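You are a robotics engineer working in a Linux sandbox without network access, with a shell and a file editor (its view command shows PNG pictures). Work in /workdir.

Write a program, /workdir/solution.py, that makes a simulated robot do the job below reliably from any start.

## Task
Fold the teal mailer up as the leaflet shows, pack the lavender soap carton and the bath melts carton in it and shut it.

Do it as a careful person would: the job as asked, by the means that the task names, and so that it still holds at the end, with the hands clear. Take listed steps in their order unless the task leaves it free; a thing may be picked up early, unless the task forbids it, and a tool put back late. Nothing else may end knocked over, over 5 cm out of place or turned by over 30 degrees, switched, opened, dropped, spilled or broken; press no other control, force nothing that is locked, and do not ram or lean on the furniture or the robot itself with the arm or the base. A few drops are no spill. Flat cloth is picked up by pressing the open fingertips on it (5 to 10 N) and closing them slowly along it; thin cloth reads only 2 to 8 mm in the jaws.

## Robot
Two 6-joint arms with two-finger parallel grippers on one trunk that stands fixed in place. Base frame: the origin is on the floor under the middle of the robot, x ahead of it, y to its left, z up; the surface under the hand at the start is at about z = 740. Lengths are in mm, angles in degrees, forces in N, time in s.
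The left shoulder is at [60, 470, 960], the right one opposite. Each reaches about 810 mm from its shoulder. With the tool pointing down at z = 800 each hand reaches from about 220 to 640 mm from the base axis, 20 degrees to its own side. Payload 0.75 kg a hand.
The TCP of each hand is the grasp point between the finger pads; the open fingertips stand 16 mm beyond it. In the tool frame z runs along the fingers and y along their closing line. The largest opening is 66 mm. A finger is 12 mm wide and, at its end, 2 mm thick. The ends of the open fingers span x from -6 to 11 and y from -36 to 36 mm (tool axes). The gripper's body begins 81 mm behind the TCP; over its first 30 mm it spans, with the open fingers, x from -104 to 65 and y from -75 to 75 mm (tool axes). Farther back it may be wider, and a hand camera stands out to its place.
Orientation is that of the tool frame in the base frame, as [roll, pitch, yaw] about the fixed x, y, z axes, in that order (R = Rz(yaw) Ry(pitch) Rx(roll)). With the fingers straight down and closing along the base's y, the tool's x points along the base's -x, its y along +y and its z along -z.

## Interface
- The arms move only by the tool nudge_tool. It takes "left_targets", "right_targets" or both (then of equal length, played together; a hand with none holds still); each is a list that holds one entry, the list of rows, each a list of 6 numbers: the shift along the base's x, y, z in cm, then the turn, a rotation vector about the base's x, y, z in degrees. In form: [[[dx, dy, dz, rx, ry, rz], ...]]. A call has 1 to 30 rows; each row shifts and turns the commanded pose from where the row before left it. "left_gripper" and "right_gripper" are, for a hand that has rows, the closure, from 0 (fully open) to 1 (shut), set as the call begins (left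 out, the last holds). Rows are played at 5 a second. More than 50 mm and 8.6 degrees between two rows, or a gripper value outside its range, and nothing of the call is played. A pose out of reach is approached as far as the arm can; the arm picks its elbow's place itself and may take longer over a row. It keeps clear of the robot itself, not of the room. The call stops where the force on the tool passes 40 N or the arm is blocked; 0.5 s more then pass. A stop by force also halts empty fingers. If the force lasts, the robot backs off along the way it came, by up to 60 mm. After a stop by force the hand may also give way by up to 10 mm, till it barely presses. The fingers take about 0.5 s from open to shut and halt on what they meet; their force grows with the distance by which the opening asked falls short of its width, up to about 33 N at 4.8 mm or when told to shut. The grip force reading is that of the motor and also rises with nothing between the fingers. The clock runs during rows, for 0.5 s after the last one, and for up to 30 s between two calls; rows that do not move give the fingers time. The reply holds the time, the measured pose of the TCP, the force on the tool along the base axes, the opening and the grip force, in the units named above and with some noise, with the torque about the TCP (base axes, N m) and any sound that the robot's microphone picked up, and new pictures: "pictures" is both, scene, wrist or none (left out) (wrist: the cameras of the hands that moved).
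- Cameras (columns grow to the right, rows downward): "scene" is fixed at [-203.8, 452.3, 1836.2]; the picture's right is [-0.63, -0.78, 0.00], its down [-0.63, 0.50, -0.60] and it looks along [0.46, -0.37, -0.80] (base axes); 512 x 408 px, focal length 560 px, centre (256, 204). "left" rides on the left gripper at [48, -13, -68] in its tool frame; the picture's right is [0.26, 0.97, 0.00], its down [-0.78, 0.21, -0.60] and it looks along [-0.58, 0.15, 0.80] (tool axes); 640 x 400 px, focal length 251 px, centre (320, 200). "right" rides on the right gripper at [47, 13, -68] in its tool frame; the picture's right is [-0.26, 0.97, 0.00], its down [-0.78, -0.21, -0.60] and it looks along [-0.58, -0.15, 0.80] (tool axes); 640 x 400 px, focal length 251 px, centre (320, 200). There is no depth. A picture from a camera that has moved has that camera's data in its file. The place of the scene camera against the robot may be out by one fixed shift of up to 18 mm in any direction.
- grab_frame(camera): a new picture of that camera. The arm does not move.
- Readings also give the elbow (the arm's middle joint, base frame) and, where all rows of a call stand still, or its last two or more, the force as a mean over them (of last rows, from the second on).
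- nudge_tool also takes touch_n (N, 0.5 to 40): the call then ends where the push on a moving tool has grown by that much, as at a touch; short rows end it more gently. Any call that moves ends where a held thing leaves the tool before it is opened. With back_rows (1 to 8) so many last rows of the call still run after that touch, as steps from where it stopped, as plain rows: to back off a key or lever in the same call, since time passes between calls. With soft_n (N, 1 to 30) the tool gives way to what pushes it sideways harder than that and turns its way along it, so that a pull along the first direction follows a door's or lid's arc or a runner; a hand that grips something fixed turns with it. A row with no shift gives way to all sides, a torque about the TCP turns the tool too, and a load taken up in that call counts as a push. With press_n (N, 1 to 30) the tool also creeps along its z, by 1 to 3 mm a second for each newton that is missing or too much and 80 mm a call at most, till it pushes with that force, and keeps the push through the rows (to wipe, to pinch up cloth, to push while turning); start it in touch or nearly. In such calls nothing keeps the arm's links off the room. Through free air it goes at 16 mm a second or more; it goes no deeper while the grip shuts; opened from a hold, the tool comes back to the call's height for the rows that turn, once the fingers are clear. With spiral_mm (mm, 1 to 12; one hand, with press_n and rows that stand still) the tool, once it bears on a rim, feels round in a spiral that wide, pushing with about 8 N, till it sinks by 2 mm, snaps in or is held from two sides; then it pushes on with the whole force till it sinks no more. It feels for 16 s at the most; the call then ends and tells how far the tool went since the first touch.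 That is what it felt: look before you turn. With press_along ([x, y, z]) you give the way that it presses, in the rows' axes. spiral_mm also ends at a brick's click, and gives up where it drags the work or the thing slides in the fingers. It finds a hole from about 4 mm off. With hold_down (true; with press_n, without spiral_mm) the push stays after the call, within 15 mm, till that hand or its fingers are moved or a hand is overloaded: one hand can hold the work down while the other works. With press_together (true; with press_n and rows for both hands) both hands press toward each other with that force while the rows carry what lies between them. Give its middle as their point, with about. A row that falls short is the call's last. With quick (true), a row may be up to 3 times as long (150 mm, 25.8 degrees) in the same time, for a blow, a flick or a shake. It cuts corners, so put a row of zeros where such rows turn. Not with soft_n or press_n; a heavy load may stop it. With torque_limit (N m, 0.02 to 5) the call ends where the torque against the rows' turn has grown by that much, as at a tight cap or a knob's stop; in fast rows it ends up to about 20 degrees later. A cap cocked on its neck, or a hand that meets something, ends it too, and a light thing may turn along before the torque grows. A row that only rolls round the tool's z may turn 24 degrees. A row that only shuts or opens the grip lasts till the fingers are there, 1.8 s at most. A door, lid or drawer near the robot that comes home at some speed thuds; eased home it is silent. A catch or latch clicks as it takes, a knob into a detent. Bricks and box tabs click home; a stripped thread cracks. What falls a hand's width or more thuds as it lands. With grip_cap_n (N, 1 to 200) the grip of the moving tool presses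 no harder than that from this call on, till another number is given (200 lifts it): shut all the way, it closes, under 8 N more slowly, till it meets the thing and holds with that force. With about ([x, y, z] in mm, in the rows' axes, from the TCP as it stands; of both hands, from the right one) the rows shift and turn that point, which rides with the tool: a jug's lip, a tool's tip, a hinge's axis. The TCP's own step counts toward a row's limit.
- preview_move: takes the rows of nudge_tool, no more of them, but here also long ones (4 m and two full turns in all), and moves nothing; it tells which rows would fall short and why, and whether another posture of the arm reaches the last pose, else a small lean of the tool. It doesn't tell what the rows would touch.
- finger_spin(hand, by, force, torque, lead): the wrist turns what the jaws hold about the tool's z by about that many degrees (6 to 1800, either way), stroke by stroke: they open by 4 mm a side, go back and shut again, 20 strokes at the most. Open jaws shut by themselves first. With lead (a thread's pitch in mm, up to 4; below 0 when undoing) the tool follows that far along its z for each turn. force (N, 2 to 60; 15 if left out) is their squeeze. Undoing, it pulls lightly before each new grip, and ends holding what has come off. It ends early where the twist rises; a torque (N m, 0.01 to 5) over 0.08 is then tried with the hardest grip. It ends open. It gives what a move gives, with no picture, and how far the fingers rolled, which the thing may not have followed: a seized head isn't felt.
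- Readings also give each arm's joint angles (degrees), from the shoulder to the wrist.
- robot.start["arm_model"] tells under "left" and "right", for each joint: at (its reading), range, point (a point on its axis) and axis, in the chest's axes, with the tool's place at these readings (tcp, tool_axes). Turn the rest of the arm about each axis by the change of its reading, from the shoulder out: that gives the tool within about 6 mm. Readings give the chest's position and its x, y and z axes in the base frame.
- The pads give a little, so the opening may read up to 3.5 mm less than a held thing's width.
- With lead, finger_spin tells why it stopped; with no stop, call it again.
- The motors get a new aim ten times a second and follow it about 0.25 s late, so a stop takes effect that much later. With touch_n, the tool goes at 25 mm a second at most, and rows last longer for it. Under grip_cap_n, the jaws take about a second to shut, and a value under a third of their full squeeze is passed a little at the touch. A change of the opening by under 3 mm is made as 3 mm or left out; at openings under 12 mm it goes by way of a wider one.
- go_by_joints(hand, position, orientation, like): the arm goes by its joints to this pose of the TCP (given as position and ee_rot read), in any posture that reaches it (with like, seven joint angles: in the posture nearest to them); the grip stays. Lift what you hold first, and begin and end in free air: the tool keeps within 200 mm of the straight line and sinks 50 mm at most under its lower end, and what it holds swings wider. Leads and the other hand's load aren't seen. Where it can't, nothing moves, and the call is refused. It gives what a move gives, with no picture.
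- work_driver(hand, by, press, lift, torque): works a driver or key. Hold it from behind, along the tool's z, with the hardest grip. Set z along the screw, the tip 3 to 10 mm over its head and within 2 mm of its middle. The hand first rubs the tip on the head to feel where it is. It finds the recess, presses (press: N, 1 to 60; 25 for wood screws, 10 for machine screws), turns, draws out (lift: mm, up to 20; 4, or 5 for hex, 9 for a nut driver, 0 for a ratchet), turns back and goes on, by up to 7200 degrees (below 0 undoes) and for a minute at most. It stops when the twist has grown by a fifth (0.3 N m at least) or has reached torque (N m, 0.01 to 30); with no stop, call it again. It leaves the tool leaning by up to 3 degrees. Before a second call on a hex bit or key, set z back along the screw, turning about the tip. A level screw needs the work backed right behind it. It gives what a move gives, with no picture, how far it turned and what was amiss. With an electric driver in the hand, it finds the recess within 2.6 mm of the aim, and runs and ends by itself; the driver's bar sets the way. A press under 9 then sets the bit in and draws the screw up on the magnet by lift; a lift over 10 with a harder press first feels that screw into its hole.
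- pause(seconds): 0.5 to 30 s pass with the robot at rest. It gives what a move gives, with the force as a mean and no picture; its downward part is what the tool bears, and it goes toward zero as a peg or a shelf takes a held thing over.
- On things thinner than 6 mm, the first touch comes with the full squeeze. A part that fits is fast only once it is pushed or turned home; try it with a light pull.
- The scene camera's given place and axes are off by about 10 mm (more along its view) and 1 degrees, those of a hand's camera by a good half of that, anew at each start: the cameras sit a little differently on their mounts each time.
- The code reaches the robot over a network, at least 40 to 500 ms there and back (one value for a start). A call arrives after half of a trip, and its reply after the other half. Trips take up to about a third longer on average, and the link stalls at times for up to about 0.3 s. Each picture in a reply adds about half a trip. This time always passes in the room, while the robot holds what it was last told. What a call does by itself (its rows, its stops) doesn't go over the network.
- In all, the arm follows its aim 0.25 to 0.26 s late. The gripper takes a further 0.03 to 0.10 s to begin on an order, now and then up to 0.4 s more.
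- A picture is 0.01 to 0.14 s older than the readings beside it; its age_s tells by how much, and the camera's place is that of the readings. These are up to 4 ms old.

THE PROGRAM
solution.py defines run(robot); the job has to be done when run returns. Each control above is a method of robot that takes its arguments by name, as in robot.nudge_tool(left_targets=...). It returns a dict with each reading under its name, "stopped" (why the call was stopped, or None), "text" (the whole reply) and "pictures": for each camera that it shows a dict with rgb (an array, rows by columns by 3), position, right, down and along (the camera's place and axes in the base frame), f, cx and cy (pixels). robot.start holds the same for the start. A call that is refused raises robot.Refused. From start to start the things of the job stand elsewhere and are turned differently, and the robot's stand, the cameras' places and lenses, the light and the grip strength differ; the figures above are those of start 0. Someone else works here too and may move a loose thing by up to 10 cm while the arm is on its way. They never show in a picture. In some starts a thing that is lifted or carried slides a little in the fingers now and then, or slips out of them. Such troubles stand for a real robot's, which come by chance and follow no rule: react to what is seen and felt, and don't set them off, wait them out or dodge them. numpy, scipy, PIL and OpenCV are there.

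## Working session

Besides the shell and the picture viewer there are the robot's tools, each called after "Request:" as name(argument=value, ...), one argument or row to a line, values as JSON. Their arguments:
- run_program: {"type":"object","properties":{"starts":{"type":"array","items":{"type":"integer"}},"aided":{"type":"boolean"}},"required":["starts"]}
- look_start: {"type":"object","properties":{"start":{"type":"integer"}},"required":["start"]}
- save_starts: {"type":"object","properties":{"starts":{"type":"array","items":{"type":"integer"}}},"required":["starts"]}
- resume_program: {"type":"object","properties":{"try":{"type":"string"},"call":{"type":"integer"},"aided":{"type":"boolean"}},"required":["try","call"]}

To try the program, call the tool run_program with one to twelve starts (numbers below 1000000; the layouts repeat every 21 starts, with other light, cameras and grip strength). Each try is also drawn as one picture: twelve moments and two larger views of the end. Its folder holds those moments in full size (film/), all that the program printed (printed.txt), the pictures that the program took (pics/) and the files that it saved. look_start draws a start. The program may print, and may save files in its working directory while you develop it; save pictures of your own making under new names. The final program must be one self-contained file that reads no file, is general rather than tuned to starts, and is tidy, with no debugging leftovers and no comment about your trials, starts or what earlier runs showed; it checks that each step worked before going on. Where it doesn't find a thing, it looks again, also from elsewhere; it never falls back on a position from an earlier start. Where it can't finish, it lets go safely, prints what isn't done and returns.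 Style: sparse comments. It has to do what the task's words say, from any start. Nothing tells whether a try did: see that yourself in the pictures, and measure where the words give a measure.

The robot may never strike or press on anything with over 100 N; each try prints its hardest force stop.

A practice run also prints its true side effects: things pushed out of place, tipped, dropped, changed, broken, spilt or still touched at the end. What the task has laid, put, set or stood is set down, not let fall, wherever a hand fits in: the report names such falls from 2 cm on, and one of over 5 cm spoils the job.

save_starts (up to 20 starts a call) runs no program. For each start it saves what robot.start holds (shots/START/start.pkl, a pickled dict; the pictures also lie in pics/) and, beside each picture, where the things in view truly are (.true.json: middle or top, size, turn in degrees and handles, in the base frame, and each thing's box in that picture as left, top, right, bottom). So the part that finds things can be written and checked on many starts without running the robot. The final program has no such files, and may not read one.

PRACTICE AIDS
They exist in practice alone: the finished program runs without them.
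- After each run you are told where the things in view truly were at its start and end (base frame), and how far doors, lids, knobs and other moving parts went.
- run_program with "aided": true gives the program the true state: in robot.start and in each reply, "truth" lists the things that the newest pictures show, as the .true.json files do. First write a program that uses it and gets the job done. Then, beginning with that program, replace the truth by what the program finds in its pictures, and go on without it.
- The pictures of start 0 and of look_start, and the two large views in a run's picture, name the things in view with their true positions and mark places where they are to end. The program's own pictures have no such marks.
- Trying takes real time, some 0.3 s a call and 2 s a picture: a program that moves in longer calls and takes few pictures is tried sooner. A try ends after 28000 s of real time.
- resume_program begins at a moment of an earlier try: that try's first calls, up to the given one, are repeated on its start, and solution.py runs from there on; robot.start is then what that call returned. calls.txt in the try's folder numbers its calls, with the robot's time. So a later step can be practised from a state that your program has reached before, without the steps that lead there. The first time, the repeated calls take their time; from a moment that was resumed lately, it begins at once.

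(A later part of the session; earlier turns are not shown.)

```bash
cd /workdir && wc -l src/*.py dev/dbg.py && cat src/a_kin.py src/b_arm.py
```

```text
  121 src/a_kin.py
  185 src/b_arm.py
   96 src/c_box.py
  260 src/d_see.py
  759 src/f_job.py
  141 dev/dbg.py
 1562 total
import re

import cv2
import numpy as np
from scipy.ndimage import map_coordinates
from scipy.optimize import least_squares
from scipy.spatial.transform import Rotation

HANDS = ('left', 'right')
SIDE = {'left': 1.0, 'right': -1.0}
X, Y, Z = np.eye(3)
TABLE = 740.0


class Failed(Exception):
    """A step cannot be done."""


def vec(*a):
    return np.array(a, float)


def unit(v):
    return np.asarray(v, float) / np.linalg.norm(v)


def sin(degrees):
    return np.sin(np.radians(degrees))


def cos(degrees):
    return np.cos(np.radians(degrees))


def exp_rot(w):
    a = np.sqrt(w[0] ** 2 + w[1] ** 2 + w[2] ** 2)
    if a < 1e-12:
        return np.eye(3)
    k = np.array([[0, -w[2], w[1]], [w[2], 0, -w[0]], [-w[1], w[0], 0]]) / a
    return np.eye(3) + np.sin(a) * k + (1 - np.cos(a)) * k @ k


def log_rot(R):
    w = vec(R[2, 1] - R[1, 2], R[0, 2] - R[2, 0], R[1, 0] - R[0, 1]) / 2
    s, c = np.sqrt(w @ w), (np.trace(R) - 1) / 2
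    if c < -0.9:
        return Rotation.from_matrix(R).as_rotvec()
    return w * np.arctan2(s, c) / s if s > 1e-12 else w


def rot(axis, degrees):
    return exp_rot(unit(axis) * np.radians(degrees))


def cross(a, b):
    return a[..., [1, 2, 0]] * b[..., [2, 0, 1]] - a[..., [2, 0, 1]] * b[..., [1, 2, 0]]


def wrap(degrees):
    return (degrees + 180) % 360 - 180


# ---------------------------------------------------------------- arm model

Q_LOW = vec(-175, -104, 2, -175, -105, -175)
Q_HIGH = vec(175, 70, 178, 175, 126, 175)
LINKS = np.array([[0, 0, 48.05], [59.55, 0, 300], [200, 0, 0], [100, 0, 0], [104.74, 0, 0], [95, 0, 0]])
FLANGE = np.array([[0, 0, 1], [0, 1, 0], [-1, 0, 0.0]])
MASSES = ((1, 0.8, (20, 0, 220)), (2, 0.79, (105, 0, 0)), (3, 0.32, (51, 0, 0)),
          (4, 0.41, (47, 0, 10)), (5, 0.75, (15, 0, 10)))
TIP = vec(4, 0, 16)


def chain(hand, q):
    """TCP, tool axes, and each joint's point, axis and link frame."""
    s = SIDE[hand]
    p, R = vec(60, 470 * s, 911.95), np.eye(3)
    points, axes, frames = [], [], []
    for k, sign, a, link in zip((2, 1, 1, 0, 1, 0), (-s, 1, 1, -s, 1, -s), np.radians(q - vec(0, 0, 90, 0, 0, 0)), LINKS):
        points.append(p)
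        axes.append(R[:, k] * sign)
        i, j, M = (k + 1) % 3, (k + 2) % 3, np.eye(3)
        M[i, i] = M[j, j] = np.cos(a)
        M[j, i] = np.sin(sign * a)
        M[i, j] = -M[j, i]
        R = R @ M
        p = p + R @ link
        frames.append(R)
    return p, R @ FLANGE, np.array(points), np.array(axes), frames


def forward(hand, q):
    return chain(hand, q)[:2]


def jacobian(hand, q, point=(0, 0, 0)):
    p, R, points, axes, _ = chain(hand, q)
    return p, R, np.vstack([cross(axes, p + R @ point - points).T, axes.T])


def inverse(hand, p, R, q, margin=0.0, steps=40):
    """Joint angles nearest to q that give the pose, and the error left (mm)."""
    weight = vec(1, 1, 1, 150, 150, 150)
    for _ in range(steps):
        p0, R0, J = jacobian(hand, q)
        e = np.r_[p - p0, log_rot(R @ R0.T)] * weight
        if np.abs(e).max() < 0.02:
            break
        J = J * weight[:, None]
        d = np.degrees(np.linalg.solve(J.T @ J + 20 * np.eye(6), J.T @ e))
        q = np.clip(q + d * min(1, 20 / np.abs(d).max()), Q_LOW + margin, Q_HIGH - margin)
    return q, np.abs(e).max()


def weight_torque(hand, q):
    _, _, points, axes, frames = chain(hand, q)
    torque = np.zeros(6)
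    for j, mass, centre in MASSES:
        lever = points[j] + frames[j] @ centre - points[:j + 1]
        torque[:j + 1] += np.sum(axes[:j + 1] * cross(lever, -9.81e-3 * mass * Z), 1)
    return torque


# ---------------------------------------------------------------- motion

STIFFNESS = vec(1.38, 4.4, 5.1, 0.85, 1.3, 0.4)
SAG = vec(0, 0.11, 0.12, 0, 0.1, 0)
PLAY = vec(0.26, 0.15, 0.36, 0.11, 0.11, 0.28)
PLAY_LOADED = vec(0, 0.05, 0.03, 0, 0, 0)


class Arm:
    """One arm: its calibration, the pose that it is meant to have and the pose that it was told."""

    def __init__(self, hand):
        self.hand, self.side = hand, SIDE[hand]
        self.offset, self.shift, self.mount = np.zeros(6), np.zeros(3), np.zeros(6)
        self.bias, self.slack, self.push = np.zeros(6), np.zeros(6), np.zeros(3)
        self.q = self.aim = self.told = self.camera = None
        self.point, self.adrift = TIP, True

    def read(self, reply):
        h = self.hand
        q = np.delete(np.array(reply[h + '_joint angles'], float), 2)
        p, R = np.array(reply[h + '_position']), Rotation.from_euler('xyz', reply[h + '_ee_rot'], degrees=True).as_matrix()
        self.q = q + np.clip(inverse(h, p, R, q, steps=2)[0] - q, -0.07, 0.07)
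        self.read_pose = p, R
        self.force = np.array(reply.get(h + '_mean force', reply[h + '_force']))
        self.width = reply[h + '_gripper_width']

    def pose(self, q=None, point=TIP):
        """True place of a point of the tool, and the tool's true axes."""
        p, R = forward(self.hand, (self.q if q is None else q) + self.offset)
        return p + self.shift + R @ point, R

    def solve(self, p, R, q, point=TIP, margin=2.0):
        q, error = inverse(self.hand, p - self.shift - R @ point, R, q + self.offset, margin)
        return q - self.offset, error

    def posture(self, way):
        """Joint angles for a waypoint, with the wrist bent down."""
        if way.q is not None:
            return way.q
        for twist, roll in ((0, 0), (0, 110), (0, -110), (100, 60), (100, -60)):
            q, error = self.solve(way.p, way.R, vec(35, 20, 100, twist, 60, roll), way.point)
            if q[4] < 0:
                q, error = self.solve(way.p, way.R, np.r_[q[:3], wrap(q[3] + 180), -q[4], wrap(q[5] + 180)], way.point)
            if error < 1 and q[4] > 8:
                return q
        raise Failed(f'the {self.hand} arm cannot reach {way.p.round()}')

    def balls(self, q):
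        """Centres and radii of balls that cover the hand and the forearm."""
        p, R, joints, _, _ = chain(self.hand, q + self.offset)
        w = self.width / 2
        hand = np.array([(4, s * y, z, r) for s in (-1, 1) for y, z, r in (
            (w, 8, 8), (w + 6, -15, 16), (w + 12, -45, 26), (25, -93, 34), (55, -93, 30))]
            + [(44, -13 * self.side, -93, 28), (-50, 0, -110, 32), (-80, 0, -110, 32), (0, 0, -140, 40)])
        forearm = [joints[5], joints[4], joints[3], (joints[2] + joints[3]) / 2]
        return np.vstack([p + hand[:, :3] @ R.T, forearm]) + self.shift, np.r_[hand[:, 3], [42] * 4]

    def torque(self, q, push):
        return jacobian(self.hand, q, self.point)[2][:3].T @ push / 1000

    def command(self, q, push):
        """The pose to ask for so that the joints come to q, pushing with that force."""
        load, torque = weight_torque(self.hand, q), self.torque(q, push)
        q = q + self.bias - SAG * load + self.slack * (PLAY + PLAY_LOADED * np.abs(load - torque)) + torque / STIFFNESS
        return forward(self.hand, np.clip(q, Q_LOW + 0.5, Q_HIGH - 0.5))


class Way:
    """A waypoint: where a point of the tool goes, the tool's axes, and the force it pushes with."""

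    def __init__(self, p=None, R=None, push=(0, 0, 0), point=TIP, q=None):
        self.p, self.R, self.push, self.point, self.q = p, R, np.array(push, float), np.array(point, float), q


class Body:
    def __init__(self, robot):
        self.robot = robot
        self.arms = {h: Arm(h) for h in HANDS}
        self.clicks = 0
        self.take(robot.start)
        for hand, arm in self.arms.items():
            (p, R), (eye, axes) = arm.read_pose, camera_pose(robot.start['pictures'][hand])
            arm.aim, arm.told, arm.camera = arm.q, arm.read_pose, (R.T @ (eye - p), R.T @ axes)

    def take(self, reply):
        self.reply = reply
        self.clicks += sum(line.count('click') for line in reply['text'].split('\n') if line.startswith('heard'))
        for arm in self.arms.values():
            arm.read(reply)
        return reply

    def sync(self, hand, q):
        """Go to these joint angles by an absolute order, so that the commanded pose is known."""
        arm = self.arms[hand]
        arm.slack, arm.push = np.sign(q - arm.q), np.zeros(3)
        p, R = arm.command(q, arm.push)
        self.take(self.robot.go_by_joints(hand=hand, position=p.tolist(), like=np.insert(q, 2, 0).tolist(),
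                                          orientation=Rotation.from_matrix(R).as_euler('xyz', degrees=True).tolist()))
        arm.aim, arm.told, arm.adrift = q, (p, R), False

    def plan(self, paths, step, turn):
        """Joint angles and pushes, row by row, along each hand's waypoints."""
        rows = {h: [(self.arms[h].aim, self.arms[h].push)] for h in paths}
        for i in range(max(map(len, paths.values()))):
            legs, n = {}, 1
            for h, path in paths.items():
                q0, push0 = rows[h][-1]
                way = path[i] if i < len(path) else Way(push=push0)
                p0, R0 = self.arms[h].pose(q0, way.point)
                p1, R1 = self.arms[h].pose(way.q, way.point) if way.q is not None else (way.p, way.R)
                d = np.zeros(3) if p1 is None else p1 - p0
                w = np.zeros(3) if R1 is None else log_rot(R1 @ R0.T)
                legs[h] = way, q0, push0, p0, R0, d, w
                n = max(n, np.linalg.norm(d) / step, np.degrees(np.linalg.norm(w)) / turn, np.linalg.norm(way.push - push0) / 3)
                if way.q is not None:
                    n = max(n, np.abs(way.q - q0).max() / turn, np.abs(way.q - q0)[:3].sum() * 9 / step)
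            n = int(np.ceil(n - 1e-6))
            for h, (way, q0, push0, p0, R0, d, w) in legs.items():
                for t in np.arange(1, n + 1) / n:
                    last = rows[h][-1][0]
                    if way.q is not None:
                        q = q0 + (way.q - q0) * t
                    else:
                        q, error = self.arms[h].solve(p0 + d * t, exp_rot(w * t) @ R0, last, way.point)
                        if error > 3 or q[4] < 6 or np.abs(q - last).max() > 25:
                            raise Failed(f'the {h} arm cannot reach {np.round(p0 + d * t)} ({error:.0f}, {q.round()})')
                    rows[h].append((q, push0 + (way.push - push0) * t))
        return rows

    def move(self, step=12, turn=5, grip=None, squeeze=200, **paths):
        """Play the waypoints of one hand or both together."""
        paths = {h: p if isinstance(p, list) else [p] for h, p in paths.items()}
        plan, arms, poses = self.plan(paths, step, turn), [self.arms[h] for h in paths], []
        for k in range(1, len(plan[arms[0].hand])):
            poses.append([])
            for arm in arms:
                (q0, push0), (q, push) = plan[arm.hand][k - 1:k + 1]
                arm.point = paths[arm.hand][-1].point
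                arm.slack = np.clip(arm.slack + (q - q0 + 0.3 * arm.torque(q, push - push0) / STIFFNESS) / 0.12, -1, 1)
                poses[-1].append(arm.command(q, push))
        while poses:
            rows, done, told = [], [], [arm.told for arm in arms]
            for k, pose in enumerate(poses):
                legs = np.array([np.r_[(p - p0) / 10, np.degrees(log_rot(R @ R0.T))] for (p, R), (p0, R0) in zip(pose, told)])
                n = int(max(np.linalg.norm(legs[:, :3], axis=1).max() / 4.8, np.linalg.norm(legs[:, 3:], axis=1).max() / 8.4)) + 1
                if len(rows) + n > 30:
                    break
                rows, done, told = rows + [legs / n] * n, done + [k] * n, pose
            order = {arm.hand + '_targets': [np.array(rows)[:, i].tolist()] for i, arm in enumerate(arms)}
            if grip:
                order.update({h + '_gripper': float(np.clip(1 - w / 66, 0, 1)) for h, w in grip.items()}, grip_cap_n=squeeze)
            stopped = self.take(self.robot.nudge_tool(**order))['stopped']
            for arm, pose in zip(arms, told):
                arm.told = pose
                arm.adrift |= f'{arm.hand} hand out of reach' in self.reply['text']
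                if stopped:
                    arm.slack, arm.adrift = np.zeros(6), True
                    arm.told = arm.command(arm.q, np.zeros(3))
            if not stopped:
                poses = poses[done[-1] + 1:]
            elif 'left the tool' in stopped:
                poses = poses[done[int(re.search(r'row (\d+)', stopped)[1]) - 1]:]
            else:
                for arm in arms:
                    arm.aim, arm.push = arm.q, np.zeros(3)
                raise Failed(stopped)
        for arm in arms:
            arm.aim, arm.push = plan[arm.hand][-1]

    def settle(self, *hands, within=1.0, tries=3):
        """In free air: take out what the soft joints leave between aim and place."""
        for _ in range(tries):
            off = [h for h in hands if np.linalg.norm(self.arms[h].pose()[0] - self.arms[h].pose(self.arms[h].aim)[0]) > within]
            if not off:
                return
            for h in off:
                arm = self.arms[h]
                error = arm.aim - arm.q
                turned = (error * arm.slack < 0) & (np.abs(error) > 0.08)
                arm.slack = np.where(turned, np.sign(error), arm.slack)
                arm.bias = np.clip(arm.bias + 0.8 * error, -2, 2)
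            self.move(**{h: Way() for h in off})
```

```bash
cd /workdir && cat src/c_box.py src/d_see.py
```

```text
# ---------------------------------------------------------------- the mailer
# Box frame: u to the right, v toward the lid, w up from the table. Outlines are those of the flat blank.

CARD = 2.8


def both(half):
    return half + [(-u, v) for u, v in half[::-1] if u]


def blank():
    """Each panel's parent, a point and the axis of its crease, and its outline."""
    panels = {
        'base': (None, (0, 0), X, both([(93.2, -56.3), (93.2, 56.3)])),
        'front': ('base', (0, -56.3), -X, both([(0, -109), (7.5, -112), (11, -119), (91, -119), (91, -56.3)])),
        'back': ('base', (0, 56.3), X, both([(91, 56.3), (91, 119.5)])),
        'lid': ('back', (0, 119.5), X, both([(82.2, 119.5), (82.2, 229.3)])),
        'tuck': ('lid', (0, 229.3), X, both([(77, 229.3), (76.5, 265), (75, 273), (71, 279), (65, 283.3), (57, 285)]))}
    ear = [(90, 59.5), (139, 59.5), (142, 62.5), (142, 101.8), (118, 115.2), (90, 117.5)]
    wing = [(82.2, 122.5), (91, 124.2), (100, 128), (108, 133.5), (116, 141), (128, 156), (136, 170), (136, 203), (82.2, 223)]
    for hand in HANDS:
        s = -SIDE[hand]
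        for name, parent, crease, outline in (
                ('outer', 'base', 93.2, [(93.2, -57.3), (156.3, -57.3), (156.3, 57.3), (93.2, 57.3)]),
                ('top', hand + ' outer', 156.3, [(156.3, -53.2), (163.2, -53.2), (163.2, 53.2), (156.3, 53.2)]),
                ('inner', hand + ' top', 163.2, [(163.2, -53), (225, -50), (225, 50), (163.2, 53)]),
                ('front ear', 'front', 90, [(u, -v) for u, v in ear[::-1]]),
                ('back ear', 'back', 90, ear),
                ('wing', 'lid', 82.2, wing)):
            panels[f'{hand} {name}'] = parent, (s * crease, 0), -s * Y, [(s * u, v) for u, v in outline[::int(s)]]
    return {n: (parent, vec(*at, CARD / 2), axis, np.array(outline, float)) for n, (parent, at, axis, outline) in panels.items()}


PANELS = blank()
NAMES = list(PANELS)
CREASES = NAMES[1:]


class Mailer:
    """Where the mailer lies and how far each crease is folded."""

    def __init__(self, x, y, yaw, folds=()):
        self.x, self.y, self.yaw = x, y, yaw
        self.folds = {**dict.fromkeys(CREASES, 0.0), **dict(folds)}
        self.R = rot(Z, yaw)
        self.U, self.V = self.R[:, 0], self.R[:, 1]
        self.frames = {'base': (vec(x, y, TABLE), self.R)}

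    def folded(self, folds):
        return Mailer(self.x, self.y, self.yaw, {**self.folds, **folds})

    def state(self):
        return vec(self.x, self.y, self.yaw, *(self.folds[n] for n in CREASES))

    @staticmethod
    def of(state):
        return Mailer(*state[:3], zip(CREASES, state[3:]))

    def frame(self, panel):
        if panel not in self.frames:
            parent, at, axis, _ = PANELS[panel]
            p, R = self.frame(parent)
            turned = R @ exp_rot(axis * np.radians(self.folds[panel]))
            self.frames[panel] = p + (R - turned) @ at, turned
        return self.frames[panel]

    def all_frames(self):
        return map(np.array, zip(*map(self.frame, NAMES)))

    def at(self, u, v, w=0.0, panel='base'):
        p, R = self.frame(panel)
        return p + R @ vec(u, v, w)

    def distance(self, points):
        """How far each point is from the nearest panel."""
        nearest = np.full(len(points), np.inf)
        for name, (_, _, _, outline) in PANELS.items():
            p, R = self.frame(name)
            local = (points - p) @ R
            beside = np.maximum(np.maximum(outline.min(0) - local[:, :2], local[:, :2] - outline.max(0)), 0)
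            nearest = np.minimum(nearest, np.sqrt((beside ** 2).sum(1) + local[:, 2] ** 2))
        return nearest


def aim_tool(along, camera):
    """Tool axes with the fingers along that way and the camera's side as near as can be to the other."""
    z = unit(along)
    x = unit(camera - z * (z @ camera))
    return np.column_stack([x, cross(z, x), z])


def finger(R, toward, width):
    """Tip of the finger that stands on that side of the tool."""
    return TIP + Y * np.sign(R[:, 1] @ toward) * width / 2


# ---------------------------------------------------------------- seeing

def outline_samples(step=5.0):
    """Points along every panel's outline: panel number, place and outward normal."""
    rows = []
    for k, (_, _, _, outline) in enumerate(PANELS.values()):
        sense = np.sign(cv2.contourArea(outline.astype('f4'), True))
        for a, b in zip(outline, np.roll(outline, -1, 0)):
            n = int(np.linalg.norm(b - a) / step)
            rows += [(k, *(a + (b - a) * (i + 0.5) / n), *(sense * unit(b - a)[::-1] * (1, -1))) for i in range(n)]
    rows = np.array(rows)
    return rows[:, 0].astype(int), rows[:, 1:3], rows[:, 3:]


def panel_chart():
    """Picture of the flat blank, four pixels to the mm, that holds each panel's number."""
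    chart = np.full((2401, 2401), -1, np.int32)
    for k, (_, _, _, outline) in enumerate(PANELS.values()):
        cv2.fillPoly(chart, [np.round(outline * 4 + 1200).astype(np.int32)], k)
    return chart.astype(np.int8)


def carried(crease, panel):
    return panel is not None and (panel == crease or carried(crease, PANELS[panel][0]))


EDGE_PANEL, EDGE_POINT, EDGE_NORMAL = outline_samples()
CHART = panel_chart()
CARRIED = np.array([[carried(c, n) for c in CREASES] for n in NAMES])
ARM_DOUBT = np.r_[[2.0] * 6, [3.0] * 3, [5.0] * 3, [0.6] * 3]
SCENE_DOUBT = vec(12, 12, 12, 1, 1, 1)


def camera_pose(picture):
    axes = np.column_stack([picture[k] for k in ('right', 'down', 'along')])
    return np.array(picture['position'], float), Rotation.from_matrix(axes).as_matrix()


class View:
    """One picture, sorted into teal, plainly not teal, and too dark to tell."""

    def __init__(self, picture, arm, scene):
        self.arm, self.scene, self.given = arm, scene, camera_pose(picture)
        self.f, self.centre = picture['f'], vec(picture['cx'] - 0.5, picture['cy'] - 0.5)
        self.rgb = cv2.GaussianBlur(picture['rgb'].astype('f4'), (0, 0), 0.7)
        r, g, b = np.moveaxis(self.rgb, 2, 0)
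        self.chroma = (g + b) / 2 - r
        ratio = (np.minimum(g, b + 8) - r) / (g + 12)
        light, warmth = r / np.percentile(r, 97), (r + g - 2 * b) / (r + g + 10)
        table = (light > 0.38) & (warmth > np.percentile(warmth[light > 0.6], 70) - 0.1)
        self.kind = (ratio > 0.3).astype('f4') - ((ratio < 0.12) & (table | (light > 0.75)))
        self.wobble, self.doubt = np.zeros(6), vec(0.1, 0.1, 0.1, 0.01, 0.01, 0.01)
        if arm:
            self.q, self.width = arm.q, arm.width
            self.doubt = vec(0.5, 0.5, 0.5, 0.12, 0.12, 0.12) * (1 + np.linalg.norm(arm.push) / 5)
        self.place()

    def place(self):
        """Work out the camera's true pose, and how it moves with each figure of the calibration."""
        if self.arm:
            arm = self.arm
            p, R, points, axes, _ = chain(arm.hand, self.q + arm.offset)
            eye = p + R @ (arm.camera[0] + arm.mount[:3])
            self.rates = np.zeros((6, 15))
            self.rates[:, :6] = np.vstack([np.radians(cross(axes, eye - points).T), axes.T])
            self.rates[:3, 6:9], self.rates[:3, 9:12], self.rates[3:, 12:] = np.eye(3), R, R
            eye, axes = eye + arm.shift, R @ exp_rot(np.radians(arm.mount[3:])) @ arm.camera[1]
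        else:
            eye, axes = self.given[0] + self.scene[:3], exp_rot(np.radians(self.scene[3:])) @ self.given[1]
            self.rates = np.eye(6)
        self.eye, self.axes = eye + self.wobble[:3], exp_rot(np.radians(self.wobble[3:])) @ axes

    def project(self, points):
        d = (points - self.eye) @ self.axes
        return d[..., :2] / np.maximum(d[..., 2:], 1) * self.f + self.centre, d[..., 2]

    def rays(self, pixels):
        return np.c_[(pixels - self.centre) / self.f, np.ones(len(pixels))] @ self.axes.T

    def sample(self, image, pixels):
        return map_coordinates(image, [pixels[..., 1], pixels[..., 0]], order=1)

    def faces(self, box):
        """Origin and axes of each panel's face toward the camera."""
        p, R = box.all_frames()
        return p + R[:, :, 2] * CARD * (np.sum((self.eye - p) * R[:, :, 2], 1, keepdims=True) > CARD / 2), R

    def covered(self, box, rays):
        """Which rays meet which panel."""
        p, R = self.faces(box)
        eye, d = np.einsum('kji,kj->ki', R, self.eye - p)[:, :, None], R.transpose(0, 2, 1) @ rays.T
        depth = -eye[:, 2] / (d[:, 2] + 1e-12)
        u, v = (np.clip((eye[:, i] + depth * d[:, i]) * 4 + 1200.5, 0, 2400).astype(int) for i in (0, 1))
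        return (CHART[v, u] == np.arange(len(p))[:, None]) & (depth > 0)

    def misfit(self, box):
        """The share of the mailer's picture that is plainly not teal."""
        kind = self.kind[4::8, 4::8]
        v, u = np.nonzero(kind)
        kind = kind[v, u][self.covered(box, self.rays(np.c_[u, v] * 8 + 4)).any(0)]
        return np.sum(kind < 0) / (len(kind) + 20)

    def edges(self, box, reach):
        """Match the mailer's silhouette with steps from teal to table, at most reach mm away.

        Gives each matched point's panel, place, gap in pixels, search range, and pixels per mm of its shift."""
        p, R = (a[EDGE_PANEL] for a in self.faces(box))
        P, N = p + np.einsum('nij,nj->ni', R[:, :, :2], EDGE_POINT), np.einsum('nij,nj->ni', R[:, :, :2], EDGE_NORMAL)
        x, depth = self.project(P)
        n = (self.project(P + cross(R[:, :, 2], N))[0] - x)[:, ::-1] * (1, -1)
        n *= (np.sign(np.sum(n * (self.project(P + N)[0] - x), 1)) / (np.linalg.norm(n, axis=1) + 1e-9))[:, None]
        i = np.flatnonzero((depth > 25) & np.all((x > 2) & (x < np.array(self.kind.shape[::-1]) - 3), 1))
        i = i[~np.any([self.covered(box, self.rays(x[i] + d * n[i])).any(0) for d in (0.7, 2, 4)], 0)]
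        limit = np.clip(reach * self.f / depth[i], 1.5, 50)
        s = np.arange(-np.ceil(limit.max(initial=2)) - 4, np.ceil(limit.max(initial=2)) + 4.1, 0.5)
        line = x[i, None] + n[i, None] * s[:, None]
        chroma, kind, k = self.sample(self.chroma, line), self.sample(self.kind, line), np.arange(8, len(s) - 8)
        fall = chroma[:, k - 1] - chroma[:, k + 1]
        outside = np.minimum(kind[:, k + 5], kind[:, k + 8])
        peak = (fall >= chroma[:, k - 2] - chroma[:, k]) & (fall >= chroma[:, k] - chroma[:, k + 2])
        fit = peak * (kind[:, k - 5] > 0.5) * (outside < -0.5) * (np.abs(s[k]) <= limit[:, None]) * fall / (1 + 4 * (s[k] / limit[:, None]) ** 2)
        found = np.flatnonzero(fit.max(1, initial=0) > 1)
        i, j = i[found], k[fit[found].argmax(1)]
        a, b, c = (chroma[found, j + d - 1] - chroma[found, j + d + 1] for d in (-1, 0, 1))
        gap = s[j] + 0.25 * (c - a) / (2 * b - a - c + 1e-6)
        rate = np.c_[n[i] * self.f, -np.sum(n[i] * (x[i] - self.centre), 1)] @ self.axes.T / depth[i, None]
        return EDGE_PANEL[i], P[i], gap, limit[found], rate


def box_rates(box, panels, points, rate):
    """How these points' pictures move with the mailer's place and each of its creases."""
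    columns = [rate[:, 0], rate[:, 1], np.radians(cross(points - box.at(0, 0), rate)[:, 2])]
    for k, crease in enumerate(CREASES):
        (p, R), (_, at, axis, _) = box.frame(crease), PANELS[crease]
        columns.append(np.radians(cross(points - p - R @ at, rate) @ (R @ axis)) * CARRIED[panels, k])
    return np.column_stack(columns)


class Sight:
    """Fits the mailer, and while it lies flat also the arms' and cameras' errors, to pictures."""

    def __init__(self, arms):
        self.errors = np.zeros(36)
        self.forget()
        self.slots = {'left': np.arange(15), 'right': np.arange(15, 30), None: np.arange(30, 36)}
        for hand, start in zip(HANDS, (0, 15)):
            arms[hand].offset, arms[hand].shift, arms[hand].mount = np.split(self.errors[start:start + 15], (6, 9))

    def forget(self, views=()):
        self.errors[:] = 0
        for view in views:
            view.wobble[:] = 0
            view.place()
        self.certainty = np.diag(np.r_[ARM_DOUBT, ARM_DOUBT, SCENE_DOUBT] ** -2)

    def view(self, picture, arm=None):
        return View(picture, arm, self.errors[30:])

    def fit(self, expected, doubt, views, box=None, reaches=(12, 8, 5, 3, 2, 2), learn=False):
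        """Gives the mailer that fits best, and how unsure each of its figures stays."""
        box, known, size = box or expected, self.errors.copy(), 55 + 6 * len(views)
        prior = np.diag(np.concatenate([doubt, np.ones(36)] + [view.doubt for view in views]) ** -2)
        prior[19:55, 19:55] = self.certainty
        for reach in reaches:
            H = prior.copy()
            g = prior @ np.concatenate([expected.state() - box.state(), known - self.errors] + [-view.wobble for view in views])
            for k, view in enumerate(views):
                panels, points, gap, limit, rate = view.edges(box, reach)
                J = np.zeros((len(gap), size))
                J[:, :19] = box_rates(box, panels, points, rate)
                J[:, 55 + 6 * k:61 + 6 * k] = moved = -np.c_[rate, np.radians(cross(points - view.eye, rate))]
                J[:, 19 + self.slots[view.arm and view.arm.hand]] = moved @ view.rates
                scale = np.maximum(limit / 3, 0.8)
                weight = 0.3 / (scale ** 2 + gap ** 2)
                H += J.T @ (J * weight[:, None])
                g += J.T @ (weight * gap)
                view.gap = gap
            spread = np.linalg.inv(H)
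            step = spread @ g
            box = Mailer.of(box.state() + step[:19])
            self.errors += step[19:55]
            for view, change in zip(views, step[55:].reshape(-1, 6)):
                view.wobble += change
                view.place()
        if learn:
            self.certainty = np.linalg.inv(spread[19:55, 19:55])
        else:
            self.errors[:] = known
        return box, np.sqrt(np.diag(spread))[:19]


def search(views, box, xs, ys, yaws):
    """The places, of all those given, where the most of a mailer folded like this one falls on teal; the best first."""
    p, R = (a[EDGE_PANEL[::5]] for a in Mailer(0, 0, 0, box.folds).all_frames())
    points = p + np.einsum('nij,nj->ni', R[:, :, :2], (EDGE_POINT - 12 * EDGE_NORMAL)[::5])
    places, scores = np.array([(x, y, 0) for x in xs for y in ys]), []
    kinds = [np.pad(view.kind, 1) for view in views]
    for yaw in yaws:
        votes = []
        for view, kind in zip(views, kinds):
            x = view.project(places[:, None] + points @ rot(Z, yaw).T)[0] + 1.5
            x = np.clip(x, 0, np.array(kind.shape[::-1]) - 1).astype(int)
            votes.append(kind[x[..., 1], x[..., 0]])
        scores.append(np.mean(np.sum(votes, 0) / (np.abs(votes).sum(0) + 0.1), 1))
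    best = np.max(scores, 1)
    peaks = np.flatnonzero((best >= np.roll(best, 1)) & (best >= np.roll(best, -1)))
    return [Mailer(*places[scores[k].argmax(), :2], yaws[k], box.folds) for k in peaks[np.argsort(-best[peaks])]]


class Carton:
    """A carton, told by its colour: size across, along and up, and its place once it has been seen."""

    def __init__(self, name, size, tint):
        self.name, self.size, self.tint = name, vec(*size), tint
        self.x = self.y = self.yaw = None
        self.inside = False

    def outline(self, view, pose):
        corners = np.array([(x, y, z) for x in (-0.5, 0.5) for y in (-0.5, 0.5) for z in (0, 1)]) * self.size
        return view.project(corners @ rot(Z, pose[2]).T + (pose[0], pose[1], TABLE))[0]

    def blobs(self, view):
        """Pixels of each patch of this colour, the largest first."""
        tint = self.tint(*np.moveaxis(view.rgb, 2, 0))
        sure = cv2.morphologyEx((tint > 0.65).astype('u1'), cv2.MORPH_OPEN, np.ones((3, 3)))
        labels = cv2.connectedComponents(cv2.dilate(sure, np.ones((5, 5))) | (tint > 0.38))[1]
        patches = [np.argwhere((labels == k) & (tint > 0.38))[:, ::-1] for k in np.unique(labels[sure > 0])]
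        return sorted((p for p in patches if len(p) > 60), key=len, reverse=True)

    def sightings(self, view):
        """Poses on the table whose outline fits a patch, each with its misfit in mm."""
        ways = np.array([(cos(a), sin(a)) for a in range(0, 360, 10)])
        for pixels in self.blobs(view)[:3]:
            ray = view.rays(pixels.mean(0, keepdims=True))[0]
            depth = (TABLE + self.size[2] - view.eye[2]) / ray[2]
            x, y, _ = view.eye + depth * ray
            if depth < 0 or not (150 < x < 700 and abs(y) < 600):
                continue
            seen = (pixels @ ways.T).max(0) + 0.5

            def gaps(pose):
                return ((self.outline(view, pose) @ ways.T).max(0) - seen) * depth / view.f
            best = min((least_squares(gaps, (x, y, yaw), loss='soft_l1') for yaw in (0, 45, 90, 135)), key=lambda f: f.cost)
            yield np.abs(best.fun).mean(), best.x

    def find(self, views, within):
        found = sorted((s for view in views for s in self.sightings(view) if s[0] < within), key=lambda s: s[0])
        if found:
            self.x, self.y, self.yaw = found[0][1]
        return bool(found)


def lavender(r, g, b):
    return (np.minimum(r + b, 2 * r + 0.3 * g) / 2 - g) / (g + 12) * (b > 0.9 * g) * 2.9 + 0.1


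def yellow(r, g, b):
    return ((g - b) / (g + 6) - 0.14) * (g > 0.66 * r) * (r > g) * 2.4
```

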